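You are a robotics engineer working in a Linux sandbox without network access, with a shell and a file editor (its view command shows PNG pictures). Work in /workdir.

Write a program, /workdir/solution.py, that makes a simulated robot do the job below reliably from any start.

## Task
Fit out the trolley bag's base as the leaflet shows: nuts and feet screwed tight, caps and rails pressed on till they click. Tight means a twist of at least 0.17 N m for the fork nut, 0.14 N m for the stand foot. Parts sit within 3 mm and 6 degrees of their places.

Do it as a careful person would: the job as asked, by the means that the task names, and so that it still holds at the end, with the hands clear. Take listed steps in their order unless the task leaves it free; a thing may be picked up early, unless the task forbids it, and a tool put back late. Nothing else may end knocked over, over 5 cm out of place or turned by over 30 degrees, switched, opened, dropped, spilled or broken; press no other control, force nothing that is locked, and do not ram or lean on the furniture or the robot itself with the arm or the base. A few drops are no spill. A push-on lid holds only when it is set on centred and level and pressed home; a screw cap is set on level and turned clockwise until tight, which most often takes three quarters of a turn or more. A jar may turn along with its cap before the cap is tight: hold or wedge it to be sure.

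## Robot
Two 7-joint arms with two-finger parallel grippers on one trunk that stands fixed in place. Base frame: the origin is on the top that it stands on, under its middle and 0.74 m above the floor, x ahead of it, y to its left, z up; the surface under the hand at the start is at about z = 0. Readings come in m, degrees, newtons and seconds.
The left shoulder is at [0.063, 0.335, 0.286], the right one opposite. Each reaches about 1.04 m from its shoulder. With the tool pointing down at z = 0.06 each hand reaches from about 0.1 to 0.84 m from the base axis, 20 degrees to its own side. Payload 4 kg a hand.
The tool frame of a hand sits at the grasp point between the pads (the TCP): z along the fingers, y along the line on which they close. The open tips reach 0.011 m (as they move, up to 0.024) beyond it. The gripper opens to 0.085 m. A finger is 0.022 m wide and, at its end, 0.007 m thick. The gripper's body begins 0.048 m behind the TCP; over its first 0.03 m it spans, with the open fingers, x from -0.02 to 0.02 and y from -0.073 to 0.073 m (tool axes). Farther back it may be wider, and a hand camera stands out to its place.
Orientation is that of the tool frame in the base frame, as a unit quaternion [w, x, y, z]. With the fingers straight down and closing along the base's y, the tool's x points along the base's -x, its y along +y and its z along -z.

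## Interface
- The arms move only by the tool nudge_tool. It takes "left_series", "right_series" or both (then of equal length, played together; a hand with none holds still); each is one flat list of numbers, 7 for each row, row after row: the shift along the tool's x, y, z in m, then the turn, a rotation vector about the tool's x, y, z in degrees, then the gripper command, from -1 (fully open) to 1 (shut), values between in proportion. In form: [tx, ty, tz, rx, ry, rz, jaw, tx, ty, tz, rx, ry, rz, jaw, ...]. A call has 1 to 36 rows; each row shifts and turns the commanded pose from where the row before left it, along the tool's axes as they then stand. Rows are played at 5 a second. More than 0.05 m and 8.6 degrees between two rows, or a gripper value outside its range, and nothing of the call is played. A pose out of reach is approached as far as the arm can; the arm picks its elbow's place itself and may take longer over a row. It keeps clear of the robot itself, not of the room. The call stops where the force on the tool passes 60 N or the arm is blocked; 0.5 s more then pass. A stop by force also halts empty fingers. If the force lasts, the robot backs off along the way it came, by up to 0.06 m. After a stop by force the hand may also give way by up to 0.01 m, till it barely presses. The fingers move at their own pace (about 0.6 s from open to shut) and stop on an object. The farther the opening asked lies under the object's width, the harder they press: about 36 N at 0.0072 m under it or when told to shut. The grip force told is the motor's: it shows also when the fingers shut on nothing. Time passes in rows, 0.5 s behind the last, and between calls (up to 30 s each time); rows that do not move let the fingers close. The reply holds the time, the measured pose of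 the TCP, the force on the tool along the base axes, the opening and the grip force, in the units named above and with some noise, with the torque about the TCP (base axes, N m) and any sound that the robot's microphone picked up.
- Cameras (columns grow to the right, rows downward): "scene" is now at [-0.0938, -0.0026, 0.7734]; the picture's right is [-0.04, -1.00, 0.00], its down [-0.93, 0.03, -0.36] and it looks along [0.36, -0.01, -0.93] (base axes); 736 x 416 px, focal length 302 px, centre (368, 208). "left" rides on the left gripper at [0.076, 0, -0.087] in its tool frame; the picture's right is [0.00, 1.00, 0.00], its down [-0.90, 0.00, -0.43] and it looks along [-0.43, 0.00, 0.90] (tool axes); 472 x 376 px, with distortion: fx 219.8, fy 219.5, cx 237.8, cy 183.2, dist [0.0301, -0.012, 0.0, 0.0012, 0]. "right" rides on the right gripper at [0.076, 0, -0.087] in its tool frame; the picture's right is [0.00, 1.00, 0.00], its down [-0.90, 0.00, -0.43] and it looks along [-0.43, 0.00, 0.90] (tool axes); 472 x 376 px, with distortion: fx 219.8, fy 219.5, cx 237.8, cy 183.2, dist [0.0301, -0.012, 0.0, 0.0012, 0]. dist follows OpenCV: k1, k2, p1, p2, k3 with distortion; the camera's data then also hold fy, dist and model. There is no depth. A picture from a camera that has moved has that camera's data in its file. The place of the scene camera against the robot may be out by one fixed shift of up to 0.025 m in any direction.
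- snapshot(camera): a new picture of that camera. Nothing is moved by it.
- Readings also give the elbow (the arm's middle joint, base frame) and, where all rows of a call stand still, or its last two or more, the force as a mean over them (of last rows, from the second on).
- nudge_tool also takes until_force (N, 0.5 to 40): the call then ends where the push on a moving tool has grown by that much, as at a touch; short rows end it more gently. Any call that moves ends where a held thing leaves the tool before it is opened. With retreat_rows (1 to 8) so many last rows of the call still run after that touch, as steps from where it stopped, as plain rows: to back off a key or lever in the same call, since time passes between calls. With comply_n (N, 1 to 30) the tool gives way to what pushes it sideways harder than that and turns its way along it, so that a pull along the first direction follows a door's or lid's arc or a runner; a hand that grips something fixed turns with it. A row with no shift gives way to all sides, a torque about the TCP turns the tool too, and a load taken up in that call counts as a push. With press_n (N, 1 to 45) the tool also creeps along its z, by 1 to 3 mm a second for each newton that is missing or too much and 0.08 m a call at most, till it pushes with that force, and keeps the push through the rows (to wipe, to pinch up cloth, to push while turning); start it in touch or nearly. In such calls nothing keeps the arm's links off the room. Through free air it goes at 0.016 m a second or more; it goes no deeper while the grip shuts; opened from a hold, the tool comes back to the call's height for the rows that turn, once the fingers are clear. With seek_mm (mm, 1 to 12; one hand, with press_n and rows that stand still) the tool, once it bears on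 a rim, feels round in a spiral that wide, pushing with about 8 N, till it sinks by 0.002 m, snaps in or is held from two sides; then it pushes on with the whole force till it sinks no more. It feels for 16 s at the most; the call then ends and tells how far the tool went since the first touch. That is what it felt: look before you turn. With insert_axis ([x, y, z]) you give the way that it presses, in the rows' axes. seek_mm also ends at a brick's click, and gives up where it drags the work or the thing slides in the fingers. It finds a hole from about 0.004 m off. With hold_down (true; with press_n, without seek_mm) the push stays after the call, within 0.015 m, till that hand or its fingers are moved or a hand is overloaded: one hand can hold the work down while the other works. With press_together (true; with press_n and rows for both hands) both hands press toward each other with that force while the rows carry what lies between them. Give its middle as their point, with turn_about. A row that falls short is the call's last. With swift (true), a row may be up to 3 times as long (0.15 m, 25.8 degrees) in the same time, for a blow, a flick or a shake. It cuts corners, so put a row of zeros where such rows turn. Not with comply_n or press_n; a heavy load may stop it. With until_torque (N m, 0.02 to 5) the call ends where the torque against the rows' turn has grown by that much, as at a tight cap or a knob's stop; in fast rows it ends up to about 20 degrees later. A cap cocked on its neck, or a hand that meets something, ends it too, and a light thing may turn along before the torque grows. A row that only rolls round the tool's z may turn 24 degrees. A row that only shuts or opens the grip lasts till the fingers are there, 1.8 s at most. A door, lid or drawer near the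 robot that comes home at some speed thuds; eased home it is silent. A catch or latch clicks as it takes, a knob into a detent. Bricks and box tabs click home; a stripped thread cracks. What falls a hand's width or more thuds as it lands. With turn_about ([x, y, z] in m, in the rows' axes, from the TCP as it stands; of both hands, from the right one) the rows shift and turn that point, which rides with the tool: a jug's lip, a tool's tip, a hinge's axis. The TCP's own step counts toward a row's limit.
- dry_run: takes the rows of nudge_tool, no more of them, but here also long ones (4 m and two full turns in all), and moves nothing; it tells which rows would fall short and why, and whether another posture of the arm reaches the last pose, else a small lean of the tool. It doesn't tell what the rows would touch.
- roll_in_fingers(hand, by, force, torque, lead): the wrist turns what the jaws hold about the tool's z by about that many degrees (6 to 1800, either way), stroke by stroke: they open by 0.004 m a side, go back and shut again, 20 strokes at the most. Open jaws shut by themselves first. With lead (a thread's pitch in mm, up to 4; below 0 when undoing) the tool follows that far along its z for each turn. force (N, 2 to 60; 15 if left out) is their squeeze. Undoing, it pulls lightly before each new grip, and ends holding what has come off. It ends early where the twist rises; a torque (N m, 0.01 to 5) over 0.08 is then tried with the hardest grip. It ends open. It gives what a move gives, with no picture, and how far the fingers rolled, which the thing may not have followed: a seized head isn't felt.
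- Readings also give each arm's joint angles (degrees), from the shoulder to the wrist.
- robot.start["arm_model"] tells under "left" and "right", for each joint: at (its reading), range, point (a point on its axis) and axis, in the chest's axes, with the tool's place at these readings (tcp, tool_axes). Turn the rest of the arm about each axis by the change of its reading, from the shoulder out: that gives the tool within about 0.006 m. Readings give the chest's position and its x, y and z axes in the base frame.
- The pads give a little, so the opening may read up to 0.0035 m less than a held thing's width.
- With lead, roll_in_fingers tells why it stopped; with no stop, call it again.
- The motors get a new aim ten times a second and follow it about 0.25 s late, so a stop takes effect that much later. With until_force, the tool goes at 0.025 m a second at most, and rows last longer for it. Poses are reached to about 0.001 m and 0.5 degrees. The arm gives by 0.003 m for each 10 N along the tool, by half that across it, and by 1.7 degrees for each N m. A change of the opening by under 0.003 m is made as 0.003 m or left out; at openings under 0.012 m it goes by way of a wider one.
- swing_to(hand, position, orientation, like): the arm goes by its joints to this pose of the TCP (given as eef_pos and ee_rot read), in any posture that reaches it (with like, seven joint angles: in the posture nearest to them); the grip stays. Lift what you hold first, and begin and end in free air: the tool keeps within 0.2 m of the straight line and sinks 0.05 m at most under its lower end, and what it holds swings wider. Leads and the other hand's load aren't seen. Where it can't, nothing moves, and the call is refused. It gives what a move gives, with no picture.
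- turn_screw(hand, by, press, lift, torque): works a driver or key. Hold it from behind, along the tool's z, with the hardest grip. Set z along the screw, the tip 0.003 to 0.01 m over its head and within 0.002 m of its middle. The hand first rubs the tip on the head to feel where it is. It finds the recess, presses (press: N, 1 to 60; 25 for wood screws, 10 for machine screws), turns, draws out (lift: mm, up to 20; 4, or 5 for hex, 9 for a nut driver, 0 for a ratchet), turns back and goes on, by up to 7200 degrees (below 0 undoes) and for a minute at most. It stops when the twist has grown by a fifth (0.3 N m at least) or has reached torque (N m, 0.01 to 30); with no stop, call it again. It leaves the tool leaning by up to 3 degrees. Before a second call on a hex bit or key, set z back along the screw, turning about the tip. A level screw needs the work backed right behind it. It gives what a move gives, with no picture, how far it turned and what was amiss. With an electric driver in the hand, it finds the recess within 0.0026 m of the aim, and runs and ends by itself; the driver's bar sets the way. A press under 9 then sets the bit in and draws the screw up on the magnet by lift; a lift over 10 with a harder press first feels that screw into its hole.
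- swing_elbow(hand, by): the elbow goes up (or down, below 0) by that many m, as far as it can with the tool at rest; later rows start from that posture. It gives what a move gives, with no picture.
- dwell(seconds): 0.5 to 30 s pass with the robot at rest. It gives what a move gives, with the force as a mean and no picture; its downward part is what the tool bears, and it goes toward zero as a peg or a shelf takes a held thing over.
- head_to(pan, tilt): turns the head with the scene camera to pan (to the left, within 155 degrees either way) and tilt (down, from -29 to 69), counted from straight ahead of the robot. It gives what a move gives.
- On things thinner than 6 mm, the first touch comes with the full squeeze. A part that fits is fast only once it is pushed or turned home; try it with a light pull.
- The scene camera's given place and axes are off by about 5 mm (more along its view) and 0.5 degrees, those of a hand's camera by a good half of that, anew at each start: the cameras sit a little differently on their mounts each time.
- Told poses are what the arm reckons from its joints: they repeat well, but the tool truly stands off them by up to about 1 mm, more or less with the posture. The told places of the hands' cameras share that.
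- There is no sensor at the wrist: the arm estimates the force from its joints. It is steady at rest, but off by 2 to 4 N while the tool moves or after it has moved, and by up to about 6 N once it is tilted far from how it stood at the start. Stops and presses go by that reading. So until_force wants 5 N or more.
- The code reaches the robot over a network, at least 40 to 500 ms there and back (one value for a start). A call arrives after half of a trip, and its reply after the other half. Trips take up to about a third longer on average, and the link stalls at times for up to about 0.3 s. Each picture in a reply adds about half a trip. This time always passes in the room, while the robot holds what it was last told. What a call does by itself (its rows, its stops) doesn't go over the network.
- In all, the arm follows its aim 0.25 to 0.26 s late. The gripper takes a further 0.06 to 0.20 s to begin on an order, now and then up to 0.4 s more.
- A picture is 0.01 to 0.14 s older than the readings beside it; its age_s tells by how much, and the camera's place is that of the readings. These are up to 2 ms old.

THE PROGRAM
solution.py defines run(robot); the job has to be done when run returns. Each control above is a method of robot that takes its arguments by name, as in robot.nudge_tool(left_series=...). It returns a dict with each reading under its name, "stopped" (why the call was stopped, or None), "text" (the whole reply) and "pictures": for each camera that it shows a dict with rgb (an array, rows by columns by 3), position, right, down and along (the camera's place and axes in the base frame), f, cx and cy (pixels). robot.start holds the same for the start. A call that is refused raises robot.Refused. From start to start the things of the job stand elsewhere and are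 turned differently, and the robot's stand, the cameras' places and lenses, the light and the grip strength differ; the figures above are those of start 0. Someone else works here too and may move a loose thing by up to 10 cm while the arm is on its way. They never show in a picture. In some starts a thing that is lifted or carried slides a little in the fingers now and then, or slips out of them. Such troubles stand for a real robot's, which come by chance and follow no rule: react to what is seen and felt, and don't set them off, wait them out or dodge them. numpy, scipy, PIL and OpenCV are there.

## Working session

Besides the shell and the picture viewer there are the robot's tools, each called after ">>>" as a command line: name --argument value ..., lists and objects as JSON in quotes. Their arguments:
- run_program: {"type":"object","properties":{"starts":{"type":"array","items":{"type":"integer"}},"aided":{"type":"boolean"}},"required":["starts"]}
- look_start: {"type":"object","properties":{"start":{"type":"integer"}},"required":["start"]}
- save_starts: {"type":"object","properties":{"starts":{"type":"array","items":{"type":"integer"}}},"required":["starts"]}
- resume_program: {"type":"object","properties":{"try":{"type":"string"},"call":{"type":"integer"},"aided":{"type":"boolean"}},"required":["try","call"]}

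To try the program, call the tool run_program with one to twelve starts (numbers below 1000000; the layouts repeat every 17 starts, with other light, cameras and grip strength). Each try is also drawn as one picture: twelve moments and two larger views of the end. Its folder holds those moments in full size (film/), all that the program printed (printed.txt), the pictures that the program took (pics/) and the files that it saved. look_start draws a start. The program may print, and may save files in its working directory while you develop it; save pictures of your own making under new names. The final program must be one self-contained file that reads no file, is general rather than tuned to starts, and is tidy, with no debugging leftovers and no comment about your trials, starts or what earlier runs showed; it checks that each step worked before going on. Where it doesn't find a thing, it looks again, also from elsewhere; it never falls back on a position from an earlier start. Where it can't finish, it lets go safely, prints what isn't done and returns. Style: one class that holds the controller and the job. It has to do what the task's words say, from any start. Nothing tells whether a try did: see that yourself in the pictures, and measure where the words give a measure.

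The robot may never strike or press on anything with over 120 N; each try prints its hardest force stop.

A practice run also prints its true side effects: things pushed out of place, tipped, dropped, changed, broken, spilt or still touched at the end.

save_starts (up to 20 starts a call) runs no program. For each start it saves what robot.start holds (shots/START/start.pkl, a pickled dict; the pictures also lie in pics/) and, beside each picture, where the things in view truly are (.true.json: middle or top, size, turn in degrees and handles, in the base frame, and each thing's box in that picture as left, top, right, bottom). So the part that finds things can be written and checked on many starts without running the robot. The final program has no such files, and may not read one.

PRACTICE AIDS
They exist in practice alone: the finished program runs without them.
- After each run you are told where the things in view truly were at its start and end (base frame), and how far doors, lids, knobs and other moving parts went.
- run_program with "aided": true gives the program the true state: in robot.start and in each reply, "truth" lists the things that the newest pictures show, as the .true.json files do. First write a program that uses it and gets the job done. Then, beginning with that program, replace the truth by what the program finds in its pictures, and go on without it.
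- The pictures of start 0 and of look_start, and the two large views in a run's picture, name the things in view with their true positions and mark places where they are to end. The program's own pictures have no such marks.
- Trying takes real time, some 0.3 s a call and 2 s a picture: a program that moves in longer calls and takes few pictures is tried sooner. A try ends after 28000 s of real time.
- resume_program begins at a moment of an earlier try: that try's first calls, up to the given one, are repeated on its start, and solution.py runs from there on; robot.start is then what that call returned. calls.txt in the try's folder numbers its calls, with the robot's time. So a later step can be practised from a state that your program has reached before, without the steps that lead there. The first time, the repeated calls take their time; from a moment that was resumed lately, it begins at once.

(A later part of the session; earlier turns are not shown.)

```bash
cd /workdir && ls && cat dev/e12.py && wc -l src/*.py && head -c 600 solution.py
```

```text
bad.py
dev
ed.py
lay.py
lg.sh
mk.sh
mont.py
ms.py
pics
runs
shots
solution.py
src
start0
tab.py
v
class Run(Dbg):
    def next_slot(s):
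        want = [x for x in s.slots if x.side == s.SIDE and x.kind in (FORK, NUT, WHEEL, PIN, AXLE_CAP)]
        if os.path.exists('/workdir/stop') or s.state['time_s'] > 1500 or getattr(s, 'over', 0): return None
        return next((x for x in want if not x.done and x.tries < 5 and all(h.done for h in x.hosts)), None)
    def pin_out(s, slot):
        c = [t for t in s.truth if t['name'] == 'axle pin']; p = carry(s.pan @ slot.hosts[0].pose, PIN.shape.middle)
        if not c: return 99
        t = min(c, key=lambda t: np.linalg.norm(t['centre'] - p)); return (t['centre'] - p) @ s.way(slot) * 1000
    def mount(s, slot):
        if slot.kind is not AXLE_CAP: return super().mount(slot)
        hand, way = s.held.hand, s.way(slot); rng = np.random.default_rng(int(s.pan[0, 3] * 1e7))
        place = s.placing(slot, hand, s.grasp_held(), s.joints(hand), lean_limit=3)
        views = [s.overlook(hand, s.before(slot, place.tool), place.joints)]
        s.sight_held(views[0]); s.dump()
        for k in range(45):
            if os.path.exists('/workdir/stop'): break
            goal = s.aim(slot, views); s.lift(hand)
            if k % 5 == 0: s.gauge(goal); goal = s.aim(slot, views)
            s.descend(hand, moved(s.before(slot, goal), -way * 0.003))
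            views[1:] = [s.look(hand)]; nominal = s.aim(slot, views)
            mode = k % 3; side = np.cross(Z, way); dy, dz = rng.uniform(-0.9, 0.9), rng.uniform(-0.8, 1.2)
            goal = moved(nominal, (side * dy + Z * dz) * MM)
            s.slide(hand, s.before(slot, goal), 0.01)
            def path(poses):
                rows, last = [], s.aims[hand]
                for p in poses:
                    c = inverse(last) @ p; rows.append([*c[:3, 3], *np.degrees(rotation_vector(c)), 0]); last = p
                s.play(hand, rows); s.note_aim(hand, last)
            at = lambda d, y=0, z=0: moved(goal, (way * (d - 10.3) + side * y + Z * z) * MM)
            if mode == 1:
                P = [at(-2)]
                for i, (y, z) in enumerate(((0, 0), (0.55, 0.3), (-0.55, 0.3), (0, -0.6))):
                    P += [at(0.3 + 1.7 * i, y, z)] * 2 + [at(1.6 + 1.7 * i, y, z), at(2.8 + 1.7 * i, y, z), at(2.8 + 1.7 * i, y, z)]
                path(P)
            if mode == 2:
                def tilt(pose, a):
                    lip = (pose @ s.held.in_hand)[:3, 3] + Z * 0.0042
                    return pose_of(lip) @ turn(side, a) @ pose_of(-lip) @ pose
                path([tilt(at(-5, 0, 1), a) for a in (7, 14, 20, 20)] + [tilt(at(d, 0, 1), 20) for d in (-2, 0.5, 2.7, 2.7)]
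                     + [tilt(at(2.7, 0, -0.7), 20)] * 2 + [tilt(at(2.7 + (20 - a) * 0.1, 0, -0.7), a) for a in (16, 12, 8, 4, 0, 0)])
                goal = moved(goal, -Z * 0.0005)
            short = s.feel(hand, moved(goal, way * 0.002), 0.003) - 0.002
            got = (s.tool(hand)[:3, 3] - nominal[:3, 3]) * 1000
            pin = slot.hosts[0]; v = s.look(hand); seen = s.standoff(pin, s.sight_pan(pin, views), [v])
            s.log('EXP', k, mode, dy, dz, float(got @ side), float(got[2]), float(s.pin_out(slot)), float((seen or 0) * 1000), float(short * 1000))
            s.slide(hand, s.before(slot, goal), 0.01)
            s.push_pin_back(slot, hand, nominal)
        s.over = 1
def run(robot):
    f = Run(robot); import builtins; P = builtins.print; globals()['print'] = lambda *a, **k: P(*a, **{'file': f.out, **k})
    Run.SIDE = 1 if int(robot.start['right_eef_pos'][0] * 1e4) % 2 else -1
    guarded(f, f.run); P(''.join('+' if x.done else '-' for x in f.slots), round(f.state['time_s']))
  113 src/a_head.py
  108 src/b_shape.py
  146 src/c_vision.py
   79 src/d_arm.py
  118 src/e_kit.py
  283 src/f_find.py
  277 src/g_job.py
  285 src/h_see.py
  137 src/i_plan.py
  309 src/j_fit.py
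    3 src/z_run.py
 1858 total
"""Fits out the trolley bag's base as its leaflet shows.

Lengths are in metres. A pose is a 4x4 matrix; a part's own z is its upright or its axis.
"""
import contextlib
import functools
import itertools
import math
import re

import cv2
import numpy as np
from scipy.linalg import block_diag
from scipy.spatial import ConvexHull
from scipy.spatial.transform import Rotation

MM = 0.001
X, Y, Z = np.eye(3)
HANDS = ("left", "right")
SIDES = {"left": 1, "right": -1}


class Bag:
    """A bundle of named values, equal only to itself."""

    def __init__(self, **values):
        self.__dict__.update
```

>>> run_program --starts '[0,1,2,3,5,6,7,9,10,14]' --aided true

```text
start 0: the program ran to its end; ended at 1481 s after 820 calls; force stops 0; side effects: trolley hub cap0 is still touched; picture: runs/019_start0/film.png
truly, at the start (base frame, m): grab handle middle [0.442, -0.302, 0.026], turned 163.0 degrees; wheel fork middle [0.461, 0.282, 0.033], turned 100.0 degrees; trolley wheel middle [0.455, 0.085, 0.037], turned -29.0 degrees; axle pin middle [0.32, 0.208, 0.027], turned -180.0 degrees; wheel fork middle [0.341, -0.495, 0.024], turned -87.0 degrees; trolley wheel middle [0.455, -0.245, 0.037], turned -29.0 degrees; axle pin middle [0.321, -0.367, 0.027], turned 0.0 degrees; fork nut middle [0.061, 0.093, 0.008], turned 124.0 degrees; axle cap middle [0.267, 0.23, 0.026], turned 180.0 degrees; skid rail middle [0.392, 0.21, 0.018], turned 79.0 degrees; stand foot middle [0.06, 0.215, 0.031], turned -76.0 degrees; handle cap middle [0.187, 0.1, 0.016], turned 127.0 degrees; axle cap middle [0.267, -0.39, 0.026], turned 0.0 degrees; skid rail middle [0.349, 0.311, 0.016], turned -23.0 degrees; stand foot middle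 [0.235, -0.288, 0.04], turned -95.0 degrees; handle cap middle [0.227, -0.356, 0.016], turned -14.0 degrees
truly, at the end (base frame, m): grab handle middle [0.442, -0.303, 0.026], turned 163.0 degrees; wheel fork middle [0.46, 0.281, 0.033], turned 100.0 degrees; trolley wheel middle [0.352, 0.025, 0.072], turned -180.0 degrees; axle pin middle [0.352, 0.03, 0.072], turned -180.0 degrees; wheel fork middle [0.329, 0.026, 0.061], turned -90.0 degrees; trolley wheel middle [0.455, -0.246, 0.037], turned 0.0 degrees; axle pin middle [0.32, -0.368, 0.027], turned 0.0 degrees; fork nut middle [0.061, 0.093, 0.008], turned 124.0 degrees; axle cap middle [0.263, -0.591, 0.306], turned -6.0 degrees; skid rail middle [0.392, 0.209, 0.018], turned 79.0 degrees; stand foot middle [0.06, 0.215, 0.031], turned -76.0 degrees; handle cap middle [0.187, 0.099, 0.016], turned 127.0 degrees; fork nut middle [0.296, 0.026, 0.051], turned 1.0 degrees; axle cap middle [0.267, -0.391, 0.026], turned 0.0 degrees; skid rail middle [0.349, 0.311, 0.016], turned -23.0 degrees; stand foot middle [0.235, -0.289, 0.04], turned -95.0 degrees
+-+-+-+---------- 1481

start 1: the program ran to its end; ended at 1503 s after 892 calls; force stops 0; side effects: trolley hub cap1 is still touched; picture: runs/019_start1/film.png
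truly, at the start (base frame, m): grab handle middle [0.385, -0.428, 0.026], turned -84.0 degrees; wheel fork middle [0.437, 0.155, 0.033], turned -90.0 degrees; trolley wheel middle [0.455, 0.085, 0.037], turned 8.0 degrees; axle pin middle [0.32, 0.208, 0.027], turned -180.0 degrees; wheel fork middle [0.471, -0.445, 0.033], turned 89.0 degrees; trolley wheel middle [0.455, -0.245, 0.037], turned 7.0 degrees; axle pin middle [0.321, -0.367, 0.027], turned 0.0 degrees; fork nut middle [0.127, 0.207, 0.008], turned 142.0 degrees; axle cap middle [0.267, 0.23, 0.026], turned 180.0 degrees; skid rail middle [0.374, 0.308, 0.016], turned 123.0 degrees; stand foot middle [0.241, 0.093, 0.04], turned 6.0 degrees; handle cap middle [0.279, 0.147, 0.016], turned 79.0 degrees; fork nut middle [0.224, -0.417, 0.017], turned -34.0 degrees; axle cap middle [0.267, -0.39, 0.026], turned 0.0 degrees; skid rail middle [0.361, 0.194, 0.018], turned 175.0 degrees; stand foot middle [0.071, -0.208, 0.031], turned -136.0 degrees
truly, at the end (base frame, m): grab handle middle [0.385, -0.422, 0.026], turned -84.0 degrees; wheel fork middle [0.329, -0.181, 0.061], turned -89.0 degrees; trolley wheel middle [0.455, 0.091, 0.037], turned 0.0 degrees; axle pin middle [0.32, 0.213, 0.027], turned -180.0 degrees; wheel fork middle [0.471, -0.44, 0.033], turned 89.0 degrees; trolley wheel middle [0.351, -0.18, 0.072], turned -179.0 degrees; axle pin middle [0.351, -0.183, 0.072], turned 1.0 degrees; fork nut middle [0.296, -0.182, 0.051], turned 121.0 degrees; axle cap middle [0.266, 0.236, 0.026], turned 180.0 degrees; skid rail middle [0.373, 0.316, 0.015], turned 118.0 degrees; stand foot middle [0.241, 0.099, 0.04], turned 6.0 degrees; handle cap middle [0.278, 0.153, 0.016], turned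 79.0 degrees; fork nut middle [0.224, -0.411, 0.017], turned -34.0 degrees; axle cap middle [0.263, -0.591, 0.304], turned 163.0 degrees; skid rail middle [0.36, 0.2, 0.018], turned 175.0 degrees; stand foot middle [0.071, -0.208, 0.031], turned -136.0 degrees
-+-+-+-+--------- 1503

start 2: the program ran to its end; ended at 1390 s after 817 calls; force stops 0; side effects: trolley hub cap1 is still touched; picture: runs/019_start2/film.png
truly, at the start (base frame, m): grab handle middle [0.368, -0.463, 0.026], turned 99.0 degrees; wheel fork middle [0.437, 0.155, 0.033], turned -90.0 degrees; trolley wheel middle [0.455, 0.085, 0.037], turned 18.0 degrees; axle pin middle [0.32, 0.208, 0.027], turned -180.0 degrees; wheel fork middle [0.467, -0.35, 0.033], turned 93.0 degrees; trolley wheel middle [0.455, -0.245, 0.037], turned 18.0 degrees; axle pin middle [0.321, -0.367, 0.027], turned 0.0 degrees; fork nut middle [0.057, 0.094, 0.008], turned -14.0 degrees; axle cap middle [0.267, 0.23, 0.026], turned 180.0 degrees; skid rail middle [0.395, 0.289, 0.018], turned -98.0 degrees; stand foot middle [0.295, 0.364, 0.016], turned 171.0 degrees; handle cap middle [0.119, 0.184, 0.007], turned 82.0 degrees; fork nut middle [0.217, -0.417, 0.017], turned 113.0 degrees; axle cap middle [0.267, -0.39, 0.026], turned 0.0 degrees; skid rail middle [0.398, 0.227, 0.018], turned 97.0 degrees; stand foot middle [0.233, -0.321, 0.04], turned 66.0 degrees
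truly, at the end (base frame, m): grab handle middle [0.367, -0.458, 0.025], turned 100.0 degrees; wheel fork middle [0.437, 0.169, 0.033], turned -90.0 degrees; trolley wheel middle [0.455, 0.099, 0.037], turned -180.0 degrees; axle pin middle [0.352, -0.175, 0.072], turned -1.0 degrees; wheel fork middle [0.329, -0.173, 0.061], turned -90.0 degrees; trolley wheel middle [0.352, -0.173, 0.072], turned 0.0 degrees; axle pin middle [0.321, -0.354, 0.027], turned 0.0 degrees; fork nut middle [0.057, 0.094, 0.008], turned -14.0 degrees; axle cap middle [0.267, 0.245, 0.026], turned 180.0 degrees; skid rail middle [0.395, 0.303, 0.018], turned -98.0 degrees; stand foot middle [0.295, 0.364, 0.016], turned 171.0 degrees; handle cap middle [0.119, 0.184, 0.007], turned 82.0 degrees; fork nut middle [0.296, -0.173, 0.051], turned 93.0 degrees; axle cap middle [0.268, -0.583, 0.307], turned 149.0 degrees; skid rail middle [0.398, 0.241, 0.018], turned 97.0 degrees; stand foot middle [0.233, -0.307, 0.04], turned 66.0 degrees
-+-+-+-+--------- 1390

start 3: the program ran to its end; ended at 1393 s after 791 calls; force stops 0; side effects: trolley hub cap0 is still touched; picture: runs/019_start3/film.png
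truly, at the start (base frame, m): grab handle middle [0.367, -0.009, 0.026], turned -94.0 degrees; wheel fork middle [0.464, 0.484, 0.033], turned -24.0 degrees; trolley wheel middle [0.455, 0.385, 0.037], turned -17.0 degrees; axle pin middle [0.32, 0.508, 0.027], turned -180.0 degrees; wheel fork middle [0.345, -0.241, 0.024], turned 100.0 degrees; trolley wheel middle [0.455, 0.055, 0.037], turned -17.0 degrees; axle pin middle [0.32, -0.068, 0.027], turned 0.0 degrees; fork nut middle [0.244, 0.469, 0.017], turned -54.0 degrees; axle cap middle [0.267, 0.53, 0.026], turned 180.0 degrees; skid rail middle [0.415, 0.599, 0.018], turned 144.0 degrees; fork nut middle [0.131, -0.143, 0.008], turned 21.0 degrees; axle cap middle [0.267, -0.09, 0.026], turned 0.0 degrees; skid rail middle [0.522, 0.605, 0.009], turned -162.0 degrees; stand foot middle [0.184, 0.037, 0.04], turned 47.0 degrees; handle cap middle [0.192, -0.049, 0.016], turned -36.0 degrees; trolley pan middle [0.29, 0.22, 0.034], turned -90.0 degrees
truly, at the end (base frame, m): grab handle middle [0.368, -0.035, 0.026], turned -94.0 degrees; wheel fork middle [0.331, 0.301, 0.061], turned -90.0 degrees; trolley wheel middle [0.457, 0.359, 0.037], turned 0.0 degrees; axle pin middle [0.323, 0.482, 0.027], turned 180.0 degrees; wheel fork middle [0.345, -0.241, 0.024], turned 100.0 degrees; trolley wheel middle [0.355, 0.3, 0.072], turned 0.0 degrees; axle pin middle [0.355, 0.302, 0.072], turned 180.0 degrees; fork nut middle [0.247, 0.443, 0.017], turned -54.0 degrees; axle cap middle [0.268, 0.585, 0.308], turned -145.0 degrees; skid rail middle [0.418, 0.573, 0.018], turned 144.0 degrees; stand foot middle [0.109, 0.474, 0.016], turned -97.0 degrees; handle cap middle [0.117, 0.431, 0.007], turned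 57.0 degrees; fork nut middle [0.298, 0.301, 0.051], turned 136.0 degrees; axle cap middle [0.267, -0.116, 0.026], turned 0.0 degrees; skid rail middle [0.522, 0.605, 0.009], turned -162.0 degrees; stand foot middle [0.185, 0.012, 0.04], turned 47.0 degrees
+-+-+-+---------- 1393

start 5: the program ran to its end; ended at 1436 s after 806 calls; force stops 0; side effects: trolley hub cap1 is still touched; picture: runs/019_start5/film.png
truly, at the start (base frame, m): grab handle middle [0.287, -0.386, 0.023], turned -41.0 degrees; wheel fork middle [0.492, 0.301, 0.033], turned -23.0 degrees; trolley wheel middle [0.455, 0.185, 0.037], turned -86.0 degrees; axle pin middle [0.32, 0.308, 0.027], turned -180.0 degrees; wheel fork middle [0.469, -0.306, 0.033], turned -28.0 degrees; trolley wheel middle [0.455, -0.145, 0.037], turned -86.0 degrees; axle pin middle [0.32, -0.268, 0.027], turned 0.0 degrees; fork nut middle [0.166, 0.402, 0.012], turned 104.0 degrees; axle cap middle [0.267, 0.33, 0.026], turned 180.0 degrees; skid rail middle [0.512, 0.389, 0.016], turned 108.0 degrees; stand foot middle [0.137, 0.233, 0.031], turned 18.0 degrees; handle cap middle [0.292, 0.203, 0.016], turned 89.0 degrees; fork nut middle [0.102, -0.25, 0.008], turned -90.0 degrees; axle cap middle [0.267, -0.29, 0.026], turned 0.0 degrees; skid rail middle [0.375, 0.35, 0.018], turned -158.0 degrees; stand foot middle [0.123, -0.106, 0.031], turned -24.0 degrees
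truly, at the end (base frame, m): grab handle middle [0.285, -0.391, 0.023], turned -36.0 degrees; wheel fork middle [0.492, 0.297, 0.033], turned -23.0 degrees; trolley wheel middle [0.351, -0.091, 0.072], turned 1.0 degrees; axle pin middle [0.351, -0.093, 0.072], turned 1.0 degrees; wheel fork middle [0.328, -0.091, 0.061], turned -90.0 degrees; trolley wheel middle [0.454, -0.149, 0.037], turned 14.0 degrees; axle pin middle [0.319, -0.271, 0.027], turned 0.0 degrees; fork nut middle [0.165, 0.4, 0.011], turned 107.0 degrees; axle cap middle [0.267, 0.327, 0.026], turned 180.0 degrees; skid rail middle [0.515, 0.384, 0.016], turned 109.0 degrees; stand foot middle [0.137, 0.233, 0.031], turned 18.0 degrees; handle cap middle [0.292, 0.2, 0.016], turned 89.0 degrees; fork nut middle [0.295, -0.091, 0.051], turned -132.0 degrees; axle cap middle [0.267, 0.585, 0.322], turned -128.0 degrees; skid rail middle [0.375, 0.347, 0.018], turned -158.0 degrees; stand foot middle [0.123, -0.106, 0.031], turned -24.0 degrees
-+-+-+-+--------- 1436

start 6: the program ran to its end; ended at 1470 s after 805 calls; force stops 0; side effects: trolley hub cap0 is still touched; picture: runs/019_start6/film.png
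truly, at the start (base frame, m): grab handle middle [0.437, -0.332, 0.026], turned 171.0 degrees; wheel fork middle [0.438, 0.261, 0.033], turned -74.0 degrees; trolley wheel middle [0.455, 0.185, 0.037], turned -126.0 degrees; axle pin middle [0.32, 0.308, 0.027], turned -180.0 degrees; wheel fork middle [0.45, -0.228, 0.033], turned -141.0 degrees; trolley wheel middle [0.455, -0.145, 0.037], turned -126.0 degrees; axle pin middle [0.321, -0.267, 0.027], turned 0.0 degrees; fork nut middle [0.283, 0.391, 0.017], turned -105.0 degrees; axle cap middle [0.267, 0.33, 0.026], turned 180.0 degrees; skid rail middle [0.481, 0.381, 0.018], turned -52.0 degrees; stand foot middle [0.075, 0.185, 0.031], turned -85.0 degrees; handle cap middle [0.204, 0.292, 0.016], turned 2.0 degrees; fork nut middle [0.16, -0.289, 0.012], turned 87.0 degrees; axle cap middle [0.267, -0.29, 0.026], turned 0.0 degrees; skid rail middle [0.44, 0.315, 0.018], turned -90.0 degrees; stand foot middle [0.124, -0.1, 0.031], turned -172.0 degrees
truly, at the end (base frame, m): grab handle middle [0.437, -0.336, 0.026], turned 171.0 degrees; wheel fork middle [0.437, 0.257, 0.033], turned -74.0 degrees; trolley wheel middle [0.352, 0.123, 0.072], turned -1.0 degrees; axle pin middle [0.32, 0.304, 0.027], turned -180.0 degrees; wheel fork middle [0.329, 0.124, 0.061], turned -90.0 degrees; trolley wheel middle [0.455, -0.149, 0.037], turned -53.0 degrees; axle pin middle [0.352, 0.126, 0.072], turned 179.0 degrees; fork nut middle [0.296, 0.124, 0.051], turned -133.0 degrees; axle cap middle [0.267, -0.585, 0.308], turned -30.0 degrees; skid rail middle [0.481, 0.378, 0.018], turned -52.0 degrees; stand foot middle [0.075, 0.185, 0.031], turned -85.0 degrees; handle cap middle [0.204, 0.289, 0.016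], turned 2.0 degrees; fork nut middle [0.16, -0.289, 0.012], turned 87.0 degrees; axle cap middle [0.267, -0.294, 0.026], turned 0.0 degrees; skid rail middle [0.44, 0.312, 0.018], turned -90.0 degrees; stand foot middle [0.124, -0.1, 0.031], turned -172.0 degrees
+-+-+-+---------- 1470

start 7: the program ran to its end; ended at 1516 s after 808 calls; force stops 0; side effects: trolley hub cap1 is still touched; picture: runs/019_start7/film.png
truly, at the start (base frame, m): grab handle middle [0.432, -0.244, 0.026], turned -19.0 degrees; wheel fork middle [0.437, 0.255, 0.033], turned -90.0 degrees; trolley wheel middle [0.455, 0.185, 0.037], turned -38.0 degrees; axle pin middle [0.32, 0.308, 0.027], turned -180.0 degrees; wheel fork middle [0.315, -0.437, 0.024], turned 72.0 degrees; trolley wheel middle [0.455, -0.145, 0.037], turned -38.0 degrees; axle pin middle [0.321, -0.267, 0.027], turned 0.0 degrees; fork nut middle [0.225, 0.357, 0.017], turned -96.0 degrees; axle cap middle [0.267, 0.33, 0.026], turned 180.0 degrees; skid rail middle [0.393, 0.397, 0.018], turned 5.0 degrees; stand foot middle [0.051, 0.198, 0.031], turned 36.0 degrees; handle cap middle [0.185, 0.316, 0.016], turned -166.0 degrees; fork nut middle [0.186, -0.431, 0.008], turned 24.0 degrees; axle cap middle [0.267, -0.29, 0.026], turned 0.0 degrees; skid rail middle [0.309, 0.403, 0.017], turned 162.0 degrees; stand foot middle [0.114, -0.125, 0.031], turned 143.0 degrees
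truly, at the end (base frame, m): grab handle middle [0.432, -0.244, 0.026], turned -19.0 degrees; wheel fork middle [0.437, 0.255, 0.033], turned -90.0 degrees; trolley wheel middle [0.352, 0.126, 0.072], turned 0.0 degrees; axle pin middle [0.32, 0.308, 0.027], turned -180.0 degrees; wheel fork middle [0.329, 0.127, 0.061], turned -90.0 degrees; trolley wheel middle [0.455, -0.145, 0.037], turned -33.0 degrees; axle pin middle [0.352, 0.129, 0.072], turned 180.0 degrees; fork nut middle [0.296, 0.127, 0.051], turned -92.0 degrees; axle cap middle [0.267, 0.33, 0.026], turned 180.0 degrees; skid rail middle [0.393, 0.397, 0.018], turned 5.0 degrees; stand foot middle [0.051, 0.198, 0.031], turned 36.0 degrees; handle cap middle [0.185, 0.316, 0.016], turned -166.0 degrees; fork nut middle [0.186, -0.431, 0.008], turned 24.0 degrees; axle cap middle [0.267, -0.583, 0.307], turned 142.0 degrees; skid rail middle [0.309, 0.404, 0.017], turned 162.0 degrees; stand foot middle [0.114, -0.125, 0.031], turned 143.0 degrees
+-+-+-+---------- 1516

start 9: the program ran to its end; ended at 565 s after 183 calls; force stops 0; side effects: none; picture: runs/019_start9/film.png
truly, at the start (base frame, m): grab handle middle [0.407, -0.375, 0.024], turned 132.0 degrees; wheel fork middle [0.437, 0.255, 0.033], turned -90.0 degrees; trolley wheel middle [0.455, 0.185, 0.037], turned -27.0 degrees; axle pin middle [0.32, 0.308, 0.027], turned -180.0 degrees; wheel fork middle [0.439, -0.232, 0.033], turned 36.0 degrees; trolley wheel middle [0.455, -0.145, 0.037], turned -28.0 degrees; axle pin middle [0.32, -0.268, 0.027], turned 0.0 degrees; fork nut middle [0.236, 0.208, 0.017], turned 138.0 degrees; axle cap middle [0.267, 0.33, 0.026], turned 180.0 degrees; skid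 rail middle [0.393, 0.384, 0.018], turned 71.0 degrees; stand foot middle [0.181, 0.215, 0.04], turned -114.0 degrees; handle cap middle [0.133, 0.188, 0.007], turned -9.0 degrees; fork nut middle [0.125, -0.248, 0.008], turned 93.0 degrees; axle cap middle [0.267, -0.29, 0.026], turned 0.0 degrees; skid rail middle [0.398, 0.312, 0.018], turned 83.0 degrees; stand foot middle [0.125, -0.14, 0.031], turned 39.0 degrees
truly, at the end (base frame, m): grab handle middle [0.408, -0.375, 0.024], turned 132.0 degrees; wheel fork middle [0.437, 0.255, 0.033], turned -90.0 degrees; trolley wheel middle [0.353, -0.086, 0.072], turned -180.0 degrees; axle pin middle [0.321, 0.308, 0.027], turned -180.0 degrees; wheel fork middle [0.33, -0.087, 0.061], turned -90.0 degrees; trolley wheel middle [0.455, -0.145, 0.037], turned -7.0 degrees; axle pin middle [0.353, -0.089, 0.072], turned 0.0 degrees; fork nut middle [0.219, 0.225, 0.021], turned -123.0 degrees; axle cap middle [0.267, 0.33, 0.026], turned 180.0 degrees; skid rail middle [0.393, 0.384, 0.018], turned 71.0 degrees; stand foot middle [0.181, 0.215, 0.04], turned -113.0 degrees; handle cap middle [0.133, 0.188, 0.007], turned -9.0 degrees; fork nut middle [0.297, -0.088, 0.051], turned 78.0 degrees; axle cap middle [0.418, -0.228, 0.018], turned -1.0 degrees; skid rail middle [0.398, 0.312, 0.018], turned 84.0 degrees; stand foot middle [0.125, -0.14, 0.031], turned 39.0 degrees
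-+-+-+-+--------- 565

start 10: the program ran to its end; ended at 1547 s after 775 calls; force stops 0; side effects: none; picture: runs/019_start10/film.png
truly, at the start (base frame, m): grab handle middle [0.469, -0.377, 0.024], turned 102.0 degrees; wheel fork middle [0.309, 0.242, 0.033], turned -92.0 degrees; trolley wheel middle [0.455, 0.185, 0.037], turned -8.0 degrees; axle pin middle [0.32, 0.308, 0.027], turned -180.0 degrees; wheel fork middle [0.437, -0.215, 0.033], turned -90.0 degrees; trolley wheel middle [0.455, -0.145, 0.037], turned -8.0 degrees; axle pin middle [0.321, -0.267, 0.027], turned 0.0 degrees; fork nut middle [0.291, 0.387, 0.017], turned -120.0 degrees; axle cap middle [0.267, 0.33, 0.026], turned 180.0 degrees; skid rail middle [0.351, 0.406, 0.017], turned -165.0 degrees; stand foot middle [0.189, 0.358, 0.04], turned 163.0 degrees; handle cap middle [0.158, 0.285, 0.008], turned -60.0 degrees; fork nut middle [0.205, -0.342, 0.017], turned 118.0 degrees; axle cap middle [0.267, -0.29, 0.026], turned 0.0 degrees; skid rail middle [0.421, 0.318, 0.018], turned 92.0 degrees; stand foot middle [0.265, -0.237, 0.04], turned 26.0 degrees
truly, at the end (base frame, m): grab handle middle [0.468, -0.376, 0.024], turned 102.0 degrees; wheel fork middle [0.308, 0.247, 0.033], turned -92.0 degrees; trolley wheel middle [0.454, 0.19, 0.037], turned 10.0 degrees; axle pin middle [0.32, 0.313, 0.027], turned -180.0 degrees; wheel fork middle [0.328, -0.082, 0.061], turned -90.0 degrees; trolley wheel middle [0.351, -0.081, 0.072], turned -1.0 degrees; axle pin middle [0.351, -0.084, 0.072], turned 179.0 degrees; fork nut middle [0.29, 0.392, 0.017], turned -120.0 degrees; axle cap middle [0.417, -0.231, 0.018], turned -61.0 degrees;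 skid rail middle [0.351, 0.412, 0.016], turned -164.0 degrees; stand foot middle [0.188, 0.363, 0.04], turned 163.0 degrees; handle cap middle [0.158, 0.285, 0.008], turned -60.0 degrees; fork nut middle [0.295, -0.082, 0.051], turned 57.0 degrees; axle cap middle [0.256, -0.053, 0.045], turned 97.0 degrees; skid rail middle [0.42, 0.323, 0.018], turned 92.0 degrees; stand foot middle [0.265, -0.232, 0.04], turned 26.0 degrees
-+-+-+-+--------- 1546

start 14: the program ran to its end; ended at 611 s after 290 calls; force stops 0; side effects: none; picture: runs/019_start14/film.png
truly, at the start (base frame, m): grab handle middle [0.393, -0.115, 0.026], turned -59.0 degrees; wheel fork middle [0.437, 0.455, 0.033], turned -90.0 degrees; trolley wheel middle [0.455, 0.385, 0.037], turned -46.0 degrees; axle pin middle [0.32, 0.508, 0.027], turned -180.0 degrees; wheel fork middle [0.484, -0.044, 0.033], turned -163.0 degrees; trolley wheel middle [0.455, 0.055, 0.037], turned -46.0 degrees; axle pin middle [0.32, -0.068, 0.027], turned 0.0 degrees; fork nut middle [0.258, 0.574, 0.017], turned -92.0 degrees; axle cap middle [0.267, 0.53, 0.026], turned 180.0 degrees; skid rail middle [0.435, 0.599, 0.018], turned 101.0 degrees; stand foot middle [0.238, 0.446, 0.04], turned -50.0 degrees; fork nut middle [0.117, -0.098, 0.008], turned -173.0 degrees; axle cap middle [0.267, -0.09, 0.026], turned 0.0 degrees; skid rail middle [0.44, 0.515, 0.018], turned -90.0 degrees; stand foot middle [0.272, 0.008, 0.04], turned 66.0 degrees; handle cap middle [0.186, -0.144, 0.016], turned 79.0 degrees
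truly, at the end (base frame, m): grab handle middle [0.393, -0.115, 0.026], turned -59.0 degrees; wheel fork middle [0.437, 0.455, 0.033], turned -90.0 degrees; trolley wheel middle [0.352, 0.114, 0.072], turned 0.0 degrees; axle pin middle [0.32, 0.508, 0.027], turned -180.0 degrees; wheel fork middle [0.329, 0.113, 0.061], turned -90.0 degrees; trolley wheel middle [0.455, 0.055, 0.037], turned 4.0 degrees; axle pin middle [0.352, 0.111, 0.072], turned 0.0 degrees; fork nut middle [0.296, 0.112, 0.051], turned 132.0 degrees; axle cap middle [0.267, 0.53, 0.026], turned 180.0 degrees; skid rail middle [0.435, 0.599, 0.018], turned 101.0 degrees; stand foot middle [0.238, 0.446, 0.04], turned -50.0 degrees; fork nut middle [0.117, -0.098, 0.008], turned -173.0 degrees; axle cap middle [0.422, -0.029, 0.018], turned -30.0 degrees; skid rail middle [0.44, 0.515, 0.018], turned -90.0 degrees; stand foot middle [0.272, 0.008, 0.04], turned 66.0 degrees; handle cap middle [0.186, -0.144, 0.016], turned 79.0 degrees
-+-+-+-+--------- 611
```

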